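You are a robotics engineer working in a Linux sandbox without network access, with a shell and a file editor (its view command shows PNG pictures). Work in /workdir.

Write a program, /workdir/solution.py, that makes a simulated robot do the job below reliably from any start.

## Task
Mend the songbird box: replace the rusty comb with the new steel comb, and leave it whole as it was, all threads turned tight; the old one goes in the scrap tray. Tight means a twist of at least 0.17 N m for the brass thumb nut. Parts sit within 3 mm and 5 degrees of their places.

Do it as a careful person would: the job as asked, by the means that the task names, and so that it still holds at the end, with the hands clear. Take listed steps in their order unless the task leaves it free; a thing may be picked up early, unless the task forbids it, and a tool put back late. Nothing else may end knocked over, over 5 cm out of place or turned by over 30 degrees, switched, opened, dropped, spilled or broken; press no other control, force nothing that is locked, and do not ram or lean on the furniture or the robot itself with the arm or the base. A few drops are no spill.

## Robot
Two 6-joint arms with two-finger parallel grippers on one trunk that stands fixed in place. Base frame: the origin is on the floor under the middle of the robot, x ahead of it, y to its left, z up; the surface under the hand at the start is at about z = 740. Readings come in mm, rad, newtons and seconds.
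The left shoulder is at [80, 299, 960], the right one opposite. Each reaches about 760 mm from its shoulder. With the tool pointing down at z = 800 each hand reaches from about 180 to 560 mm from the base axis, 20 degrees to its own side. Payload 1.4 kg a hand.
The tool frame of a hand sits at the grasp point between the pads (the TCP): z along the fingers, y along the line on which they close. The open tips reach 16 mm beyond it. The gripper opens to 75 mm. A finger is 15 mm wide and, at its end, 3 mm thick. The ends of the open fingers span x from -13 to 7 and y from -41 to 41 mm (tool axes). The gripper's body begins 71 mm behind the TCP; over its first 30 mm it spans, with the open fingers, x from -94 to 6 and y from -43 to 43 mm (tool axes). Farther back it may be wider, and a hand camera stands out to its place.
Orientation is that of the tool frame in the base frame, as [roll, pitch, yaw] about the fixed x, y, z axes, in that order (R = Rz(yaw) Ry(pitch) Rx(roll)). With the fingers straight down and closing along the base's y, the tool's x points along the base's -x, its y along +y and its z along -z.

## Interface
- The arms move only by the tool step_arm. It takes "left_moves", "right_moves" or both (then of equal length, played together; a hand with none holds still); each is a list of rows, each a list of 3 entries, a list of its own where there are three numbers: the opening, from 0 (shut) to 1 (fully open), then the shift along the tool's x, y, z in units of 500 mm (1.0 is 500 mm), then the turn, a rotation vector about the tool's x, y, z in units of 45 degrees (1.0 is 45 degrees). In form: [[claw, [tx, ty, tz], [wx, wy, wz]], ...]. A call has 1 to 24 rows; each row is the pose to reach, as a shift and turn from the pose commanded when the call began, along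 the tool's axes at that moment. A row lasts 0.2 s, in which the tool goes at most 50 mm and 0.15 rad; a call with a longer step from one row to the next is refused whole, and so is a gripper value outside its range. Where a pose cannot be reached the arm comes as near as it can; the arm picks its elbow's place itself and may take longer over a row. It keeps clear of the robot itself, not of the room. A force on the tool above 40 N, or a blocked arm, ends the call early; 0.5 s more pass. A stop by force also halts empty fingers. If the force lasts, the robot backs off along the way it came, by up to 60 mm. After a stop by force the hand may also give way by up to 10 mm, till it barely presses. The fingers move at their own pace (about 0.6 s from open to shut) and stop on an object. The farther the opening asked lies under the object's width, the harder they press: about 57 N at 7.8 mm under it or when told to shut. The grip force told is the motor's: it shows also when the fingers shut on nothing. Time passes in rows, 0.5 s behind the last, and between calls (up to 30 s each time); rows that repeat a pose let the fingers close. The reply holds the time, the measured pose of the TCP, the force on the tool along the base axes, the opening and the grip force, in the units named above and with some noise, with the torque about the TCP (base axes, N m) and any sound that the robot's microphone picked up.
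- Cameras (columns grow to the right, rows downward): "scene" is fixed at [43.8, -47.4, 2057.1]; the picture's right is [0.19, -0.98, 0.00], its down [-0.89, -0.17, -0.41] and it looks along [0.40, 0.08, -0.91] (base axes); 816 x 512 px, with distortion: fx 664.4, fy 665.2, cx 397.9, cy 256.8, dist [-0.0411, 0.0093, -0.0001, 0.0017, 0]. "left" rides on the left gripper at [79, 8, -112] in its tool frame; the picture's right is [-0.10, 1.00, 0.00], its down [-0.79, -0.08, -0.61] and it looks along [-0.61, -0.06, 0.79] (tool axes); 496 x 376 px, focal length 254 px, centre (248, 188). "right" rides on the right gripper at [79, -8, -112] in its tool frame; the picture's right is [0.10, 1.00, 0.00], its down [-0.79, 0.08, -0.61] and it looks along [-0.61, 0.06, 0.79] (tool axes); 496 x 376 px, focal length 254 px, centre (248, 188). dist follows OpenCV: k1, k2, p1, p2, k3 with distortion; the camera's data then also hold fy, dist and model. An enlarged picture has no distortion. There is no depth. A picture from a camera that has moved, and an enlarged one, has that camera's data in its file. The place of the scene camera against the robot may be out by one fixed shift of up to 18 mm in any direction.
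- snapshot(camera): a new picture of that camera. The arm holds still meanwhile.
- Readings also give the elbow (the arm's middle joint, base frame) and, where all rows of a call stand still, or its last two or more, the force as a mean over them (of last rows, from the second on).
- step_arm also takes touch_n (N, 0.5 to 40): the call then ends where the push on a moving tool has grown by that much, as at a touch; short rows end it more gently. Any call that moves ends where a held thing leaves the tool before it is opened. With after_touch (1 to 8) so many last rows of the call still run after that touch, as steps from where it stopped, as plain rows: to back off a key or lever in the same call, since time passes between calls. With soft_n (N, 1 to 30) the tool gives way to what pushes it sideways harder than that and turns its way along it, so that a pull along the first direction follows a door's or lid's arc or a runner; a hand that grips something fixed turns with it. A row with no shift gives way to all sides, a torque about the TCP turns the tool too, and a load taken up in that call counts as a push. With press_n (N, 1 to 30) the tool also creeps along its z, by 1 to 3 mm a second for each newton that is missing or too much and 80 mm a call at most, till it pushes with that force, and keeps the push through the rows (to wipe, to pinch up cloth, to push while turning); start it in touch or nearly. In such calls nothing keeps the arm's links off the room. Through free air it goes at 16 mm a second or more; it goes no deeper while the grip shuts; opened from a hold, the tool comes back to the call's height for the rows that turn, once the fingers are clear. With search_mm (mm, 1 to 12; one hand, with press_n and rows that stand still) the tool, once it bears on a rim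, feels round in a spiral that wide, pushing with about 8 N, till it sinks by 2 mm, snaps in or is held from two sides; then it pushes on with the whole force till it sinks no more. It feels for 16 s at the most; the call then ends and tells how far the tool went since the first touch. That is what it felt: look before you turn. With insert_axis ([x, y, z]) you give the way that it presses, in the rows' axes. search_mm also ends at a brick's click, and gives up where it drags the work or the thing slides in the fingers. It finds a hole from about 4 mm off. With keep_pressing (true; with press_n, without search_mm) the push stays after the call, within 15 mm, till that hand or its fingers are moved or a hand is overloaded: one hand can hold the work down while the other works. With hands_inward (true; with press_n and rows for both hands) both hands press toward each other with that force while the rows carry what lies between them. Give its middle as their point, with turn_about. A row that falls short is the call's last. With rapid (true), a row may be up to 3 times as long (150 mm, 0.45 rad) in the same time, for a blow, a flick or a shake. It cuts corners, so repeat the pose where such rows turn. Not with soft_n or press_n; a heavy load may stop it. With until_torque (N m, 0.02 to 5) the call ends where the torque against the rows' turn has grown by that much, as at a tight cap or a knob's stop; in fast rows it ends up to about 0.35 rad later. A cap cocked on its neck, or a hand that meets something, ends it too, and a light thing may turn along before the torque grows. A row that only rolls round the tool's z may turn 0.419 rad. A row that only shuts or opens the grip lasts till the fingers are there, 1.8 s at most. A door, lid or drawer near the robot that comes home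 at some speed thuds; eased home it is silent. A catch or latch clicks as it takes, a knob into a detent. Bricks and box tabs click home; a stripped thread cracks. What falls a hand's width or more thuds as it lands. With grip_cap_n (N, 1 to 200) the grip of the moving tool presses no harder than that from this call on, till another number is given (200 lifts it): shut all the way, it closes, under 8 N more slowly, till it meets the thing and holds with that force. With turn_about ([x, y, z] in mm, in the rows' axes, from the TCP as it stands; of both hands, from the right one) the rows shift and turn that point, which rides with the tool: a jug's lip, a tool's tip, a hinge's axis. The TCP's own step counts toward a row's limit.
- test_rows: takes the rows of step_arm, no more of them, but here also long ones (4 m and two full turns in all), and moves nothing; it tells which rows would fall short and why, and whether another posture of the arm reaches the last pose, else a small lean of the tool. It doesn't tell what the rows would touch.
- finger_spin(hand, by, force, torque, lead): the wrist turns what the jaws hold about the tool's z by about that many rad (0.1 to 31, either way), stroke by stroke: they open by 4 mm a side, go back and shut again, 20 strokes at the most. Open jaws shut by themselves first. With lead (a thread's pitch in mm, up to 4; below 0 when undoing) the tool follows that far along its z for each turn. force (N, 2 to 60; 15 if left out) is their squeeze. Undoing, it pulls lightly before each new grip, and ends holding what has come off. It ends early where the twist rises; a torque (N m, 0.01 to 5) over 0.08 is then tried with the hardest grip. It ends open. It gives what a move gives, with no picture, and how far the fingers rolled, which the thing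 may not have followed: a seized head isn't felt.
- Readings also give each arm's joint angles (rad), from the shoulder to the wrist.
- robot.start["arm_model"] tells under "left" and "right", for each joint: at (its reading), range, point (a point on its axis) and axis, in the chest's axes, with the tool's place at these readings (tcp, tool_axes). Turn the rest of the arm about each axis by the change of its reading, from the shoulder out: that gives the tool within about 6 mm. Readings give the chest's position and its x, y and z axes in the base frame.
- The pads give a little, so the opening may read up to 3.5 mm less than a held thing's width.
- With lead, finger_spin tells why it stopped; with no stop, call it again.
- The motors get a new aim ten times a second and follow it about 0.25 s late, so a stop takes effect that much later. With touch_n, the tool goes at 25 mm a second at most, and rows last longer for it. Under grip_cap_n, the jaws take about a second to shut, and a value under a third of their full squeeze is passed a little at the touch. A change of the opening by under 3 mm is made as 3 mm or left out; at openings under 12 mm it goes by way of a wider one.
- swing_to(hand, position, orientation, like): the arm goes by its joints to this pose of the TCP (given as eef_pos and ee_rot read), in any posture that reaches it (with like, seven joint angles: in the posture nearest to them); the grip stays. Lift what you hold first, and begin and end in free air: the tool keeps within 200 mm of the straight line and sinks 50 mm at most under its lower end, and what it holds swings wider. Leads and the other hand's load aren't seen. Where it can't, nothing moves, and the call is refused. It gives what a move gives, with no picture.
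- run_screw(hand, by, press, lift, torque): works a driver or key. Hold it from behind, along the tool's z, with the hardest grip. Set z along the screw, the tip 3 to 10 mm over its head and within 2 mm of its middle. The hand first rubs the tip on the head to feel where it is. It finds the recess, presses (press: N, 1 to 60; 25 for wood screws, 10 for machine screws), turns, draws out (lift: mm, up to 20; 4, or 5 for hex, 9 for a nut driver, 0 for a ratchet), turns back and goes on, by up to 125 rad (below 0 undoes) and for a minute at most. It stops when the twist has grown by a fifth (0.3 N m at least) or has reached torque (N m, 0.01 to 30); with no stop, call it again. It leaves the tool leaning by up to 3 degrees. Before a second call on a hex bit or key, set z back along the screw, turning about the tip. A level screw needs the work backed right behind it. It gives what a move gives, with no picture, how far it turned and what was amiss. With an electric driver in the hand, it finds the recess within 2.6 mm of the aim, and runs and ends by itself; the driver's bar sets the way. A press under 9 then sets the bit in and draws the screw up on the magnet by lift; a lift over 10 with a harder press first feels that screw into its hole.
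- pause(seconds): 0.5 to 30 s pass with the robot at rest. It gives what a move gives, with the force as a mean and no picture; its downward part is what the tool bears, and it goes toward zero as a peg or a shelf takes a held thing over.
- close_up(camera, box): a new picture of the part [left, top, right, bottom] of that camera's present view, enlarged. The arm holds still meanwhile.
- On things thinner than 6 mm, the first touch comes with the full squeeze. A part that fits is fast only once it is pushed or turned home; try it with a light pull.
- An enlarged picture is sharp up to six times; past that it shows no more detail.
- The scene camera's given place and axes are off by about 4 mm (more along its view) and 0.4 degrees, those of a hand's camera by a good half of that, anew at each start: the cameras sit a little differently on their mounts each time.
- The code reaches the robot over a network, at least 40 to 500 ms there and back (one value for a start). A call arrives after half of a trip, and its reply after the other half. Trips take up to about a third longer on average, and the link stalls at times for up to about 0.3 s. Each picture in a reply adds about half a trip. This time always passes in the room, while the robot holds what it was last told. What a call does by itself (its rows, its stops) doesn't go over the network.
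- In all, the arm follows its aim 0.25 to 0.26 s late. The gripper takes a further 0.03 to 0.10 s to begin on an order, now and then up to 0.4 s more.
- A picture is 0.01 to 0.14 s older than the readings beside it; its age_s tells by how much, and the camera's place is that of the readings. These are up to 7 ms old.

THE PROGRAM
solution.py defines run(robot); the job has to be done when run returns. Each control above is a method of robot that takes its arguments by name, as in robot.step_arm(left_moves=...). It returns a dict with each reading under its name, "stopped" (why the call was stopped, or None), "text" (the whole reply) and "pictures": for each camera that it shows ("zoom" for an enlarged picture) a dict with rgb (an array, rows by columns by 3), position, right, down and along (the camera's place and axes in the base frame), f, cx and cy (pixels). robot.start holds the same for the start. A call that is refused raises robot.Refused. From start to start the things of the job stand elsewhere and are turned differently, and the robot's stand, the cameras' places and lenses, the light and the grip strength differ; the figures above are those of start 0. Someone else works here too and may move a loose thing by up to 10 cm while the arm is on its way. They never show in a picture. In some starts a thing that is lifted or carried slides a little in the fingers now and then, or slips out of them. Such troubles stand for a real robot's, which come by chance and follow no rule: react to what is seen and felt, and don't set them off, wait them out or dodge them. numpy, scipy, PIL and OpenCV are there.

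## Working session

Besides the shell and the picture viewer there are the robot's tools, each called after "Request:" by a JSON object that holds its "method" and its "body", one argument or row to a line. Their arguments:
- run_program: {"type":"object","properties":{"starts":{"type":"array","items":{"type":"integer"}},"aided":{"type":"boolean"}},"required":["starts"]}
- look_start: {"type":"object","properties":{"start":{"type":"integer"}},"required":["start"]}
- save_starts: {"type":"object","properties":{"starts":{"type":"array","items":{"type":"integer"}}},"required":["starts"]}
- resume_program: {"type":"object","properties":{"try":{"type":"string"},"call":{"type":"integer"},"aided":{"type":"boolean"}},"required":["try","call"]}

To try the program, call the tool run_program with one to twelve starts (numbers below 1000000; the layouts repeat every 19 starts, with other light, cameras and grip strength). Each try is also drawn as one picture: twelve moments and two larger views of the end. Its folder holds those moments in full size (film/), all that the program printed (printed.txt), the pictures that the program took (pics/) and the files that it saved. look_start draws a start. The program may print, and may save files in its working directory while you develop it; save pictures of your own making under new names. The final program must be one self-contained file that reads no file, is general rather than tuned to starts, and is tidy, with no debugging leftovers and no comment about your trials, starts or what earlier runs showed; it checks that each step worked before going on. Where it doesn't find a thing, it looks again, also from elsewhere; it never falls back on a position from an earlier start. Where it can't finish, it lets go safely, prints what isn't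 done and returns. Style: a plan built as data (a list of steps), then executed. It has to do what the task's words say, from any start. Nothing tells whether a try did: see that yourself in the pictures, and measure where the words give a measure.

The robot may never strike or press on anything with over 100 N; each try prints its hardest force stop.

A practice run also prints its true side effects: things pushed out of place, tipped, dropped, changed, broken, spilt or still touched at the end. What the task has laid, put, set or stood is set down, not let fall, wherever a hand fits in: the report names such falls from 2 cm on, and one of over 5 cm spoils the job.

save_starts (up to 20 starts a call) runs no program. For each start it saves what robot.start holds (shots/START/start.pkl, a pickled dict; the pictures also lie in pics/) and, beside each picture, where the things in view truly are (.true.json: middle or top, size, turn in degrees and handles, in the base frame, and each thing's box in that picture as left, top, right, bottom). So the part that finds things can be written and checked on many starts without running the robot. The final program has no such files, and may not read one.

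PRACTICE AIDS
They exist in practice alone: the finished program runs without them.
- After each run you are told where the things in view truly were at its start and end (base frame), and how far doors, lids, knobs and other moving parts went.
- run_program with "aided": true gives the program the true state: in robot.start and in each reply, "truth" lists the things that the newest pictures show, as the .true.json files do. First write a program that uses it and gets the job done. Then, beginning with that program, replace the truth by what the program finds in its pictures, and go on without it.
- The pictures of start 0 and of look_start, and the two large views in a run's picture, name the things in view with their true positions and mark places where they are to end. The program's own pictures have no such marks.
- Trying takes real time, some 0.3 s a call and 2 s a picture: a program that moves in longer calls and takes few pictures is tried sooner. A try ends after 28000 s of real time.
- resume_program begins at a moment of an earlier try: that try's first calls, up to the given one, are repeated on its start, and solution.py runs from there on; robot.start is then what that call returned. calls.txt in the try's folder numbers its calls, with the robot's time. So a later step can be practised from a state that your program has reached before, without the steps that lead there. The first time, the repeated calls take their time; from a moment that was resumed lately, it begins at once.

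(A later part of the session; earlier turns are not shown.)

```bash
cd /workdir && ls && cat build.sh && cat dev.sh && diff -r src old/src_ctx11b && echo same
```

```text
barfit.py
birdfit.py
build.sh
cal1.pkl
cal1.py
cal2.py
dev.py
dev.sh
dimfit.py
domefit.py
dv.py
e10.py
e11.py
e3.py
e4.py
e5.py
e6.py
e7.py
e8.py
e9.py
ed1.py
ed10.py
ed2.py
ed3.py
ed4.py
ed5.py
ed6.py
ed7.py
ed8.py
ed9.py
exp1.py
exp2.py
fing.py
fing2.py
fits.py
inner.py
kin.py
lastpics.py
mont.py
multi.sh
near.py
o1.txt
o2.txt
old
pat.py
pics
reach.py
reach2.py
reach3.py
reach4.py
runs
shots
solution.py
src
start0
sub.py
summ.py
t1.py
t10.py
t11.py
t12.py
t13.py
t14.py
t15.py
t16.py
t17.py
t18.py
t19.py
t2.py
t20.py
t21.py
t22.py
t23.py
t24.py
t25.py
t26.py
t27.py
t28.py
t29.py
t3.py
t30.py
t31.py
t32.py
t33.py
t34.py
t35.py
t36.py
t37.py
t38.py
t39.py
t4.py
t40.py
t41.py
t42.py
t43.py
t44.py
t45.py
t46.py
t47.py
t48.py
t5.py
t6.py
t7.py
t8.py
t9.py
v
cd /workdir; cat src/[a-y]_*.py | grep -v '#dev$' > solution.py; python -c "import ast;ast.parse(open('solution.py').read())"
# sh dev.sh [RESUME tuple] [until]
cd /workdir; cat src/[a-y]_*.py src/z_dev.py > solution.py; echo "def run(robot): dev_run(robot,PLAN,${1:-None},${2:-None})" >> solution.py; python -c "import ast;ast.parse(open('solution.py').read())"
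same
```

```bash
cd /workdir && sh build.sh && wc solution.py && awk 'length>120' solution.py | wc -l && grep -n "log(\|#dev\|open(\|pickle\|truth" solution.py; python -c "import solution; print(solution.run)"; sed -n 1,420p solution.py
```

```text
  2130  12946 105693 solution.py
0
282:        self.tone = np.log(cv2.GaussianBlur(self.rgb.astype(np.float32), (0, 0), 0.7) + 12)
397:        return np.log(np.maximum(means, 0.03)) @ shares / shares.sum()
<function run at 0x7f3f5f5985e0>
"""Replaces the rusty comb of a songbird box with the steel one.

The left hand does the work. It finds each thing by laying a model of its edges onto the pictures of its own camera,
and the same fits keep track of how far the hand truly is from its readings. The job is the list PLAN at the end.
"""

import collections
import contextlib
import copy
import itertools
import re

import cv2
import numpy as np
from scipy.spatial import ConvexHull
from scipy.spatial.transform import Rotation

DEG = np.pi / 180
X, Y, UP = np.eye(3)


# ---------------------------------------------------------------- poses

def rot(vector):
    return Rotation.from_rotvec(vector).as_matrix()


def rotvec(matrix):
    return Rotation.from_matrix(matrix[:3, :3]).as_rotvec()


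def frame(x, y, z):
    """The rotation nearest to the one with these axes."""
    return Rotation.from_matrix(np.transpose([x, y, z])).as_matrix()


def pose(position=(0, 0, 0), axes=None):
    T = np.eye(4)
    T[:3, 3] = position
    if axes is not None:
        T[:3, :3] = axes
    return T


def inv(T):
    return pose(-T[:3, :3].T @ T[:3, 3], T[:3, :3].T)


def apply(T, points):
    return np.asarray(points, float) @ T[:3, :3].T + T[:3, 3]


def nudge(x):
    """The pose for a shift x[:3] and a rotation vector x[3:]."""
    return pose(x[:3], rot(x[3:]))


def as_nudge(T):
    return np.r_[T[:3, 3], rotvec(T)]


def level(x, y, z, yaw=0.0):
    return pose((x, y, z), rot([0, 0, yaw * DEG]))


def heading(T):
    return np.arctan2(T[1, 0] - T[0, 1], T[0, 0] + T[1, 1]) / DEG


def lean(T):
    return np.arccos(np.clip(T[2, 2], -1, 1)) / DEG


def wrap(degrees, period=360.0):
    return (degrees + period / 2) % period - period / 2


def raised(T, height):
    return pose((0, 0, height)) @ T


def tool(position=(0, 0, 0), yaw=0.0, pitch=0.0):
    """A hand that faces along yaw, its fingers swung forward from straight down by pitch."""
    return pose(position, rot([0, 0, yaw * DEG]) @ rot([0, -pitch * DEG, 0]) @ np.diag([-1.0, 1, -1]))


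def unit(v):
    return v / np.linalg.norm(v, axis=-1, keepdims=True)


def turning(a, b):
    """The shortest rotation that takes the direction a to b."""
    axis = np.cross(a, b)
    sine = np.linalg.norm(axis)
    return rot(np.arctan2(sine, np.dot(a, b)) * (axis / sine if sine > 1e-9 else Y))


def box_points(low, high, step=16):
    grid = np.meshgrid(*[np.linspace(a, b, int((b - a) / step) + 1 + (b > a)) for a, b in zip(low, high)])
    return np.stack(grid, axis=-1).reshape(-1, 3)


def spread(shift, turn):
    """Covariance of a pose from its errors in mm and degrees, one number or one per axis each."""
    return np.diag(np.r_[np.broadcast_to(shift, 3), np.broadcast_to(turn, 3) * DEG] ** 2 + 1e-12)


def adjoint(T):
    """Carries a small nudge from the frame T into the frame that T is given in."""
    A = np.zeros((6, 6))
    A[:3, :3] = A[3:, 3:] = T[:3, :3]
    A[:3, 3:] = np.cross(T[:3, 3], T[:3, :3].T).T
    return A


# ---------------------------------------------------------------- shapes

def line(a, b, step):
    a, b = np.asarray(a, float), np.asarray(b, float)
    n = max(2, int(np.linalg.norm(b - a) / step))
    share = (np.arange(n)[:, None] + 0.5) / n
    return a + share * (b - a), np.tile(unit(b - a), (n, 1))


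class Solid:
    """A convex body. It hides what lies behind it and shows no edges."""

    skin = 0.12

    def __init__(self, corners):
        self.corners = np.asarray(corners, float)
        self.planes = np.unique(np.round(ConvexHull(self.corners).equations, 6), axis=0)
        self.bounds = self.corners.min(axis=0), self.corners.max(axis=0)

    def edges(self, eye, step):
        return []

    def depth(self, points):
        return -(points @ self.planes[:, :3].T + self.planes[:, 3]).max(axis=1)

    def core(self, step):
        """Points that fill the body, a little way in from its faces."""
        low, high = self.bounds
        points = box_points(np.minimum(low + 2, (low + high) / 2), np.maximum(high - 2, (low + high) / 2), step)
        return points[self.depth(points) > 0.9]

    def gap(self, points):
        """The least distance from the points to the body, or a little less."""
        gaps = np.linalg.norm(points - np.clip(points, *self.bounds), axis=1)
        near = gaps < gaps.min() + 12
        gaps[near] = np.maximum(gaps[near], -self.depth(points[near]))
        return gaps.min()

    def hides(self, eye, points):
        start = self.planes[:, :3] @ eye + self.planes[:, 3] + self.skin
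        slope = (points - eye) @ self.planes[:, :3].T
        with np.errstate(divide="ignore", invalid="ignore"):
            t = -start / slope
        enter = np.where(slope < 0, t, 0).max(axis=1)
        leave = np.where(slope >= 0, t, 1).min(axis=1)
        return enter < np.minimum(leave, 1)


class Block(Solid):
    """A cuboid from the corner low to the corner high; with rounded edges only its outline shows."""

    def __init__(self, low, high, rounding=0.0):
        self.low, self.high = np.array(low, float) + rounding, np.array(high, float) - rounding
        self.rounding = rounding
        corners = [[(self.low, self.high)[(k >> i) & 1][i] for i in range(3)] for k in range(8)]
        if rounding:
            ways = unit(np.array([w for w in np.ndindex(3, 3, 3) if w != (1, 1, 1)]) - 1.0)
            corners = [c + rounding * w for c in np.array(corners) for w in ways]
        super().__init__(corners)

    def edges(self, eye, step):
        found, ends = [], (self.low, self.high)
        for i, j, k in ((0, 1, 2), (1, 2, 0), (2, 0, 1)):
            for u, v in np.ndindex(2, 2):
                a = np.zeros(3)
                a[i], a[j], a[k] = self.low[i], ends[u][j], ends[v][k]
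                b = a.copy()
                b[i] = self.high[i]
                facing = [(eye[m] - a[m]) * (2 * s - 1) > self.rounding for m, s in ((j, u), (k, v))]
                if not any(facing) or (self.rounding and all(facing)) or b[i] - a[i] < 1:
                    continue
                out = unit(np.cross(b - a, eye - a))
                out *= self.rounding * np.sign(out[j] * (2 * u - 1) + out[k] * (2 * v - 1))
                found.append(line(a + out, b + out, step))
        return found


class Circle:
    """A level circular edge, such as the rim of a hole."""

    def __init__(self, x, y, z, radius):
        self.centre, self.radius = np.array([x, y, z], float), radius
        self.corners = self.edges(None, radius / 2)[0][0]

    def edges(self, eye, step):
        a = np.linspace(0, 2 * np.pi, max(12, int(2 * np.pi * self.radius / step)), endpoint=False)
        out = np.c_[np.cos(a), np.sin(a), 0 * a]
        return [(self.centre + self.radius * out, np.cross([0, 0, 1], out))]

    def hides(self, eye, points):
        return np.zeros(len(points), bool)


class Drum(Solid):
    """An upright cylinder; rims tells which of its foot and top show as edges."""

    def __init__(self, x, y, foot, top, radius, rims=(True, True), sides=True):
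        self.rims = [Circle(x, y, z, radius) for z in (foot, top)]
        self.shown, self.sides, self.radius = rims, sides, radius
        super().__init__(np.vstack([rim.edges(None, radius / 5)[0][0] for rim in self.rims]))

    def edges(self, eye, step):
        found = [rim.edges(eye, step)[0] for rim, shown in zip(self.rims, self.shown) if shown]
        away = (eye - self.rims[0].centre)[:2]
        distance = np.linalg.norm(away)
        if self.sides and distance > 1.5 * self.radius:
            for sign in (-1, 1):
                a = np.arctan2(away[1], away[0]) + sign * np.arccos(self.radius / distance)
                out = self.radius * np.array([np.cos(a), np.sin(a), 0])
                found.append(line(self.rims[0].centre + out, self.rims[1].centre + out, step))
        return found


class Ball(Solid):
    """A ball of radius 1 round the origin."""

    skin = 0.0

    def __init__(self):
        super().__init__(unit(np.array([w for w in np.ndindex(3, 3, 3) if w != (1, 1, 1)]) - 1.0))

    def edges(self, eye, step):
        near = 1 / np.linalg.norm(eye)
        points, along = Circle(0, 0, near, np.sqrt(1 - near ** 2)).edges(eye, step)[0]
        axes = turning(UP, eye)
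        return [(points @ axes.T, along @ axes.T)]


class Placed:
    """A piece of a shape, stretched by scale and then put at T."""

    def __init__(self, piece, T, scale=(1, 1, 1)):
        self.piece, self.map, self.scale = piece, T @ np.diag([*scale, 1.0]), np.mean(scale)
        self.back = np.linalg.inv(self.map)
        self.corners = apply(self.map, piece.corners)

    def edges(self, eye, step):
        return [(apply(self.map, points), unit(along @ self.map[:3, :3].T))
                for points, along in self.piece.edges(apply(self.back, eye), step / self.scale)]

    def hides(self, eye, points):
        return self.piece.hides(apply(self.back, eye), apply(self.back, points))


class Lines:
    """Straight edges given by their ends."""

    def __init__(self, *ends):
        self.ends = np.array(ends, float)
        self.corners = self.ends.reshape(-1, 3)

    def edges(self, eye, step):
        return [line(a, b, step) for a, b in self.ends]

    def hides(self, eye, points):
        return np.zeros(len(points), bool)


# ---------------------------------------------------------------- pictures

class View:
    """One picture; mount is the camera's pose in the frame that things are located in."""

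    def __init__(self, picture, mount, blockers=()):
        self.rgb, self.mount = picture["rgb"], mount
        self.f, self.centre = float(picture["f"]), np.array([picture["cx"], picture["cy"]]) - 0.5
        self.tone = np.log(cv2.GaussianBlur(self.rgb.astype(np.float32), (0, 0), 0.7) + 12)
        self.free, self.cache = np.ones(self.rgb.shape[:2], np.uint8), {}
        self.blank(blockers)
        gx, gy = (cv2.Sobel(self.tone, cv2.CV_32F, i, 1 - i) / 8 for i in (1, 0))
        self.tensor = [cv2.GaussianBlur((a * b).sum(2), (0, 0), 0.8) for a, b in ((gx, gx), (gy, gy), (gx, gy))]
        energy = (self.tensor[0] + self.tensor[1])[self.free > 0]
        self.grain = np.sqrt(np.percentile(energy, 35)) if energy.size else 0.0

    def blank(self, bodies):
        """Leaves out what these convex bodies, given by their corners, cover."""
        free = np.ones_like(self.free)
        for corners in bodies:
            cv2.fillConvexPoly(free, cv2.convexHull(np.int32(self.pixels(corners))), 0)
        self.free &= cv2.erode(free, np.ones((7, 7), np.uint8), borderValue=0)

    def blank_edges(self, shape, T, margin):
        """Leaves out the edges that a shape at T accounts for, and margin pixels round them."""
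        for column, row in self.pixels(apply(T, Marks(self, shape, T, (), 1.5).points)):
            cv2.circle(self.free, (round(column), round(row)), margin, 0, -1)

    def copy(self, mount):
        view = copy.copy(self)
        view.mount, view.free, view.cache = mount, self.free.copy(), {}
        return view

    def reduced(self, factor):
        """The same view with pixels that are larger by a whole factor."""
        rows, columns = np.array(self.free.shape) // factor
        shrink = lambda image: cv2.resize(np.float32(image[:rows * factor, :columns * factor]), (columns, rows),
                                          interpolation=cv2.INTER_AREA)
        cx, cy = (self.centre + 0.5) / factor
        view = View(dict(rgb=shrink(self.rgb), f=self.f / factor, cx=cx, cy=cy), self.mount)
        view.free &= shrink(self.free) > 0.9
        return view

    def pixels(self, points):
        local = apply(inv(self.mount), points)
        return local[..., :2] / np.maximum(local[..., 2:], 1) * self.f + self.centre

    @staticmethod
    def read(image, pixels):
        flat = np.float32(pixels).reshape(-1, pixels.shape[-2], 2)
        out = cv2.remap(image, flat, None, cv2.INTER_LINEAR, borderMode=cv2.BORDER_CONSTANT)
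        return out.reshape(pixels.shape[:-1] + image.shape[2:])

    def shows(self, pixels):
        return self.read(self.free * np.float32(1), pixels) > 0.99

    def tint(self, corners):
        """The shares of red and blue in the colour of what a convex body covers."""
        cover = np.zeros_like(self.free)
        cv2.fillConvexPoly(cover, cv2.convexHull(np.int32(self.pixels(corners))), 1)
        colours = self.rgb[cover & self.free > 0]
        colour = np.median(colours, axis=0) if len(colours) else np.zeros(3)
        return colour[::2] / max(colour.sum(), 1)

    def off_tint(self, tint, points):
        """How far the colour at each point is from a tint."""
        if tint not in self.cache:
            colours = cv2.GaussianBlur(np.float32(self.rgb), (0, 0), 2)
            self.cache[tint] = np.linalg.norm(colours[..., ::2] / (colours.sum(2, keepdims=True) + 1) - tint, axis=2)
        return self.read(np.float32(self.cache[tint]), self.pixels(points))

    def flow(self, blur):
        """Edge direction as a doubled angle, of length 1 at a clear edge and near 0 in clutter."""
        if 0 not in self.cache:
            xx, yy, xy = self.tensor
            scale = self.free / (xx + yy + (2.5 * self.grain) ** 2 + 1e-4)
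            self.cache[0] = np.float32(np.dstack([(xx - yy) * scale, 2 * xy * scale]))
        if blur not in self.cache:
            self.cache[blur] = cv2.GaussianBlur(self.cache[0], (0, 0), blur) * np.float32(max(1, blur / 1.6))
        return self.cache[blur]


class Marks:
    """Points on the edges of a shape that a view would show, were the shape at T."""

    def __init__(self, view, shape, T, others, gap, whole=False):
        self.view = view
        eye = apply(inv(T), view.mount[:3, 3])
        middle = np.vstack([part.corners for part in shape]).mean(axis=0)
        step = gap * np.linalg.norm(eye - middle) / view.f
        edges = [edge for part in shape for edge in part.edges(eye, step)]
        points, along = (np.vstack([edge[i] for edge in edges]) for i in (0, 1))
        edge_of = np.concatenate([np.full(len(edge[0]), i) for i, edge in enumerate(edges)])
        keep = np.ones(len(points), bool)
        for other, place in [(shape, T), *others]:
            to_other = inv(place) @ T
            for part in other:
                keep &= ~part.hides(apply(to_other, eye), apply(to_other, points))
        pixels = view.pixels(apply(T, points))
        way = view.pixels(apply(T, points + 0.1 * step * along)) - pixels
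        keep &= (whole or view.shows(pixels)) & (np.linalg.norm(way, axis=1) > 0.02 * gap)
        self.points, self.edge_of, self.way = points[keep], edge_of[keep], unit(way[keep])
        self.normal = self.way[:, ::-1] * [-1, 1]

    def agreement(self, moved, blur):
        """How well edges in the picture run under each point, for sets of the points in the camera's frame."""
        pixels = moved[..., :2] / np.maximum(moved[..., 2:], 1) * self.view.f + self.view.centre
        flow, (nx, ny) = self.view.read(self.view.flow(blur), pixels), np.float32(self.normal.T)
        return flow[..., 0] * (nx * nx - ny * ny) + flow[..., 1] * (2 * nx * ny)

    def support(self, T, nudges, blur):
        """The summed agreement for each nudge of T."""
        local = inv(self.view.mount) @ T
        axes, shifts = np.float32(local[:3, :3] @ rot(nudges[:, 3:])), np.float32(apply(local, nudges[:, :3]))
        return self.agreement(np.float32(self.points) @ axes.transpose(0, 2, 1) + shifts[:, None], blur).sum(axis=1)

    def likeness(self, T, shifts, blur):
        """A score for each shift of T that is high only where the edges of all directions agree."""
        local = inv(self.view.mount) @ T
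        moved = np.float32(apply(local, self.points)) + np.float32(shifts @ local[:3, :3].T)[:, None]
        weights = np.float32(self.way @ [[1, 0.7, 0, -0.7], [0, 0.7, 1, 0.7]]) ** 6
        means = self.agreement(moved, blur) @ weights / (weights.sum(axis=0) + 1)
        shares = np.sqrt(weights.sum(axis=0) + 1e-6)
        return np.log(np.maximum(means, 0.03)) @ shares / shares.sum()

    def measure(self, T, reach):
        """The way to the nearest clear edge across each point, its weight, and its slope by a nudge of T."""
        view = self.view
        pixels = view.pixels(apply(T, self.points))
        across = np.arange(-reach - 2, reach + 2.01, 0.5)
        grid = pixels[:, None] + across[:, None] * self.normal[:, None]
        profile = sum(view.read(view.tone, grid + k * self.way[:, None]) for k in (-1.5, 0, 1.5)) / 3
        free = view.shows(grid)
        slope = (profile[:, 2:] - profile[:, :-2]) * (free[:, 2:] & free[:, :-2])[..., None]
        joined = (self.edge_of[1:] == self.edge_of[:-1]) & ((self.way[1:] * self.way[:-1]).sum(1) > 0.98)
        pooled, count = slope.copy(), np.ones(len(slope))
        for here, there in ((slice(1, None), slice(None, -1)), (slice(None, -1), slice(1, None))):
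            pooled[here] += slope[there] * joined[:, None, None]
            count[here] += joined
        strength = np.linalg.norm(pooled, axis=2) / count[:, None]
        before, here, after = strength[:, :-2], strength[:, 1:-1], strength[:, 2:]
        clear = here ** 2 / (here ** 2 + (1.5 * view.grain) ** 2 + 4e-5)
        merit = ((here > before) & (here >= after)) * clear * here ** 0.3 * np.exp(-(across[2:-2] / reach) ** 2)
        at = np.arange(len(merit)), merit.argmax(axis=1)
        bend = np.minimum(before[at] - 2 * here[at] + after[at], -1e-9)
        offset = across[2:-2][at[1]] + np.clip(0.25 * (before[at] - after[at]) / bend, -0.5, 0.5)
        weight = clear[at] ** 2 * (merit[at] > 0)
```

Request:
{"method": "run_program", "body": {
  "starts": [174,175,176,177,178,179,180,181]
}}

```text
start 174: the program ran to its end; ended at 1366 s after 992 calls; force stops 0; side effects: none; picture: runs/046_start174/film.png
truly, at the start (base frame, mm): songbird box middle [530.0, 140.0, 800.0], turned -90.0 degrees; steel comb middle [631.0, 363.0, 752.0], turned 15.0 degrees; walnut cover middle [530.0, 140.0, 808.0], turned -90.0 degrees; clear dome middle [530.0, 140.0, 882.0], turned -90.0 degrees; yellow bird middle [530.0, 144.0, 871.0], turned -90.0 degrees; scrap tray top [604.0, -71.0, 744.0], turned -71.0 degrees; spares board middle [571.0, 327.0, 746.0], turned -109.0 degrees; scrap tray middle [604.0, -71.0, 751.0], turned -71.0 degrees
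truly, at the end (base frame, mm): songbird box middle [530.0, 140.0, 800.0], turned -90.0 degrees; walnut cover middle [531.0, 140.0, 808.0], turned -90.0 degrees; clear dome middle [532.0, 139.0, 882.0], turned -88.0 degrees; yellow bird middle [530.0, 144.0, 871.0], turned -88.0 degrees; rusty comb middle [607.0, -72.0, 750.0], turned -125.0 degrees; scrap tray top [604.0, -71.0, 744.0], turned -71.0 degrees; spares board middle [572.0, 328.0, 746.0], turned -109.0 degrees
The box is mended and whole, and the rusty comb lies in the scrap tray.

start 175: the program ran to its end; ended at 1333 s after 825 calls; force stops 0; side effects: none; picture: runs/046_start175/film.png
truly, at the start (base frame, mm): songbird box middle [480.0, 190.0, 800.0], turned -90.0 degrees; steel comb middle [519.0, 401.0, 752.0], turned 47.0 degrees; walnut cover middle [480.0, 190.0, 808.0], turned -90.0 degrees; clear dome middle [480.0, 190.0, 882.0], turned -90.0 degrees; yellow bird middle [480.0, 194.0, 871.0], turned -90.0 degrees; scrap tray top [565.0, -21.0, 744.0], turned -86.0 degrees; scrap tray middle [565.0, -21.0, 751.0], turned -86.0 degrees; spares board middle [553.0, 435.0, 746.0], turned -61.0 degrees
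truly, at the end (base frame, mm): songbird box middle [480.0, 190.0, 800.0], turned -90.0 degrees; walnut cover middle [478.0, 190.0, 808.0], turned -90.0 degrees; clear dome middle [479.0, 189.0, 882.0], turned -90.0 degrees; yellow bird middle [479.0, 194.0, 871.0], turned -88.0 degrees; rusty comb middle [564.0, -21.0, 750.0], turned -122.0 degrees; scrap tray top [565.0, -21.0, 744.0], turned -86.0 degrees; spares board middle [554.0, 436.0, 746.0], turned -61.0 degrees
unscrew the far nut: the far nut slipped out of the fingers
unscrew the far nut: the far nut slipped out of the fingers
The box is mended and whole, and the rusty comb lies in the scrap tray.

start 176: the program ran to its end; ended at 1183 s after 646 calls; force stops 0; side effects: none; picture: runs/046_start176/film.png
truly, at the start (base frame, mm): songbird box middle [480.0, 190.0, 800.0], turned -90.0 degrees; steel comb middle [610.0, 407.0, 752.0], turned -10.0 degrees; walnut cover middle [480.0, 190.0, 808.0], turned -90.0 degrees; clear dome middle [480.0, 190.0, 882.0], turned -90.0 degrees; yellow bird middle [480.0, 194.0, 871.0], turned -90.0 degrees; scrap tray top [551.0, -12.0, 744.0], turned -86.0 degrees; scrap tray middle [551.0, -12.0, 751.0], turned -86.0 degrees; spares board middle [572.0, 435.0, 746.0], turned -102.0 degrees
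truly, at the end (base frame, mm): songbird box middle [479.0, 191.0, 800.0], turned -91.0 degrees; walnut cover middle [478.0, 192.0, 808.0], turned -90.0 degrees; clear dome middle [479.0, 191.0, 882.0], turned -90.0 degrees; yellow bird middle [479.0, 195.0, 871.0], turned -88.0 degrees; rusty comb middle [550.0, -12.0, 750.0], turned -123.0 degrees; scrap tray top [551.0, -12.0, 744.0], turned -86.0 degrees; spares board middle [573.0, 436.0, 746.0], turned -102.0 degrees
The box is mended and whole, and the rusty comb lies in the scrap tray.

start 177: the program ran to its end; ended at 1198 s after 732 calls; force stops 0; side effects: none; picture: runs/046_start177/film.png
truly, at the start (base frame, mm): songbird box middle [530.0, 140.0, 800.0], turned -90.0 degrees; steel comb middle [581.0, 341.0, 752.0], turned 143.0 degrees; walnut cover middle [530.0, 140.0, 808.0], turned -90.0 degrees; clear dome middle [530.0, 140.0, 882.0], turned -90.0 degrees; yellow bird middle [530.0, 144.0, 871.0], turned -90.0 degrees; scrap tray top [623.0, -35.0, 744.0], turned -90.0 degrees; scrap tray middle [623.0, -35.0, 751.0], turned -90.0 degrees; spares board middle [617.0, 374.0, 746.0], turned -98.0 degrees
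truly, at the end (base frame, mm): songbird box middle [530.0, 140.0, 800.0], turned -90.0 degrees; walnut cover middle [529.0, 141.0, 808.0], turned -90.0 degrees; clear dome middle [530.0, 140.0, 882.0], turned -89.0 degrees; yellow bird middle [530.0, 144.0, 871.0], turned -88.0 degrees; rusty comb middle [624.0, -34.0, 750.0], turned -121.0 degrees; scrap tray top [623.0, -35.0, 744.0], turned -90.0 degrees; spares board middle [617.0, 374.0, 746.0], turned -98.0 degrees
put the bar on: the bar slipped out of the fingers
The box is mended and whole, and the rusty comb lies in the scrap tray.

start 178: the program ran to its end; ended at 1185 s after 793 calls; force stops 0; side effects: none; picture: runs/046_start178/film.png
truly, at the start (base frame, mm): songbird box middle [530.0, 140.0, 800.0], turned -90.0 degrees; steel comb middle [611.0, 379.0, 752.0], turned -68.0 degrees; walnut cover middle [530.0, 140.0, 808.0], turned -90.0 degrees; clear dome middle [530.0, 140.0, 882.0], turned -90.0 degrees; yellow bird middle [530.0, 144.0, 871.0], turned -90.0 degrees; scrap tray top [586.0, -66.0, 744.0], turned -97.0 degrees; scrap tray middle [586.0, -66.0, 751.0], turned -97.0 degrees
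truly, at the end (base frame, mm): songbird box middle [530.0, 140.0, 800.0], turned -90.0 degrees; walnut cover middle [529.0, 141.0, 808.0], turned -90.0 degrees; clear dome middle [530.0, 141.0, 882.0], turned -90.0 degrees; yellow bird middle [530.0, 144.0, 871.0], turned -88.0 degrees; rusty comb middle [583.0, -66.0, 750.0], turned -126.0 degrees; scrap tray top [586.0, -66.0, 744.0], turned -97.0 degrees; spares board middle [664.0, 389.0, 746.0], turned -114.0 degrees
The box is mended and whole, and the rusty comb lies in the scrap tray.

start 179: the program ran to its end; ended at 1104 s after 697 calls; force stops 0; side effects: none; picture: runs/046_start179/film.png
truly, at the start (base frame, mm): songbird box middle [530.0, 140.0, 800.0], turned -90.0 degrees; steel comb middle [635.0, 339.0, 750.0], turned -130.0 degrees; walnut cover middle [530.0, 140.0, 808.0], turned -90.0 degrees; clear dome middle [530.0, 140.0, 882.0], turned -90.0 degrees; yellow bird middle [530.0, 144.0, 871.0], turned -90.0 degrees; scrap tray top [605.0, -65.0, 744.0], turned -96.0 degrees; scrap tray middle [605.0, -65.0, 751.0], turned -96.0 degrees; spares board middle [601.0, 400.0, 746.0], turned -77.0 degrees
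truly, at the end (base frame, mm): songbird box middle [530.0, 141.0, 800.0], turned -90.0 degrees; walnut cover middle [529.0, 140.0, 808.0], turned -90.0 degrees; clear dome middle [529.0, 139.0, 882.0], turned -90.0 degrees; yellow bird middle [530.0, 144.0, 871.0], turned -88.0 degrees; rusty comb middle [604.0, -65.0, 750.0], turned -124.0 degrees; scrap tray top [605.0, -65.0, 744.0], turned -96.0 degrees; spares board middle [601.0, 400.0, 746.0], turned -77.0 degrees
The box is mended and whole, and the rusty comb lies in the scrap tray.

start 180: the program ran to its end; ended at 2002 s after 841 calls; force stops 0; side effects: none; picture: runs/046_start180/film.png
truly, at the start (base frame, mm): songbird box middle [480.0, 240.0, 800.0], turned -90.0 degrees; steel comb middle [636.0, 504.0, 752.0], turned 59.0 degrees; walnut cover middle [480.0, 240.0, 808.0], turned -90.0 degrees; clear dome middle [480.0, 240.0, 882.0], turned -90.0 degrees; yellow bird middle [480.0, 244.0, 871.0], turned -90.0 degrees; scrap tray top [567.0, 57.0, 744.0], turned -102.0 degrees; scrap tray middle [567.0, 57.0, 751.0], turned -102.0 degrees
truly, at the end (base frame, mm): songbird box middle [479.0, 241.0, 800.0], turned -90.0 degrees; walnut cover middle [478.0, 240.0, 808.0], turned -90.0 degrees; clear dome middle [479.0, 240.0, 882.0], turned -90.0 degrees; yellow bird middle [479.0, 244.0, 871.0], turned -89.0 degrees; rusty comb middle [554.0, 47.0, 750.0], turned -117.0 degrees; scrap tray top [567.0, 57.0, 744.0], turned -102.0 degrees; spares board middle [587.0, 465.0, 746.0], turned -114.0 degrees
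turn the far nut on tight: the far nut is not where it was
turn the far nut on tight: the far nut is nowhere to be seen
turn the far nut on tight: the far nut is nowhere to be seen
The box is mended and whole, and the rusty comb lies in the scrap tray.

start 181: the program ran to its end; ended at 1185 s after 684 calls; force stops 0; side effects: none; picture: runs/046_start181/film.png
truly, at the start (base frame, mm): songbird box middle [530.0, 140.0, 800.0], turned -90.0 degrees; steel comb middle [597.0, 347.0, 756.0], turned 83.0 degrees; walnut cover middle [530.0, 140.0, 808.0], turned -90.0 degrees; clear dome middle [530.0, 140.0, 882.0], turned -90.0 degrees; yellow bird middle [530.0, 144.0, 871.0], turned -90.0 degrees; scrap tray top [601.0, -75.0, 744.0], turned -95.0 degrees; scrap tray middle [601.0, -75.0, 751.0], turned -95.0 degrees; spares board middle [617.0, 362.0, 746.0], turned -95.0 degrees
truly, at the end (base frame, mm): songbird box middle [528.0, 142.0, 800.0], turned -91.0 degrees; walnut cover middle [528.0, 143.0, 808.0], turned -91.0 degrees; clear dome middle [528.0, 143.0, 882.0], turned -91.0 degrees; yellow bird middle [528.0, 146.0, 871.0], turned -89.0 degrees; rusty comb middle [601.0, -78.0, 750.0], turned -122.0 degrees; scrap tray top [601.0, -75.0, 744.0], turned -95.0 degrees; spares board middle [617.0, 362.0, 746.0], turned -95.0 degrees
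The box is mended and whole, and the rusty comb lies in the scrap tray.
```

```bash
cd /workdir && cp solution.py old/final_ctx12a.py && ls runs/046_start180 && ls runs/046_start180/pics | wc -l && cat runs/046_start180/printed.txt && sed -n 1,20p runs/046_start180/calls.txt && ls runs/046_start180/film
```

```text
calls.txt
film
film.png
pics
printed.txt
solution.py
712
turn the far nut on tight: the far nut is not where it was
turn the far nut on tight: the far nut is nowhere to be seen
turn the far nut on tight: the far nut is nowhere to be seen
The box is mended and whole, and the rusty comb lies in the scrap tray.
1 2.2 s step_arm
2 5.6 s step_arm
3 7.4 s step_arm
4 7.9 s snapshot
5 8.6 s close_up
6 11.6 s step_arm
7 14.8 s step_arm
8 15.3 s snapshot
9 17.6 s close_up
10 21.4 s step_arm
11 21.9 s close_up
12 27.5 s step_arm
13 28.0 s snapshot
14 33.3 s step_arm
15 33.7 s snapshot
16 38.5 s step_arm
17 39.0 s snapshot
18 43.2 s step_arm
19 43.7 s snapshot
20 46.9 s close_up
00_0s.png
01_49s.png
02_112s.png
03_180s.png
04_284s.png
05_439s.png
06_675s.png
07_833s.png
08_1041s.png
09_1299s.png
10_1692s.png
11_2002s.png
```

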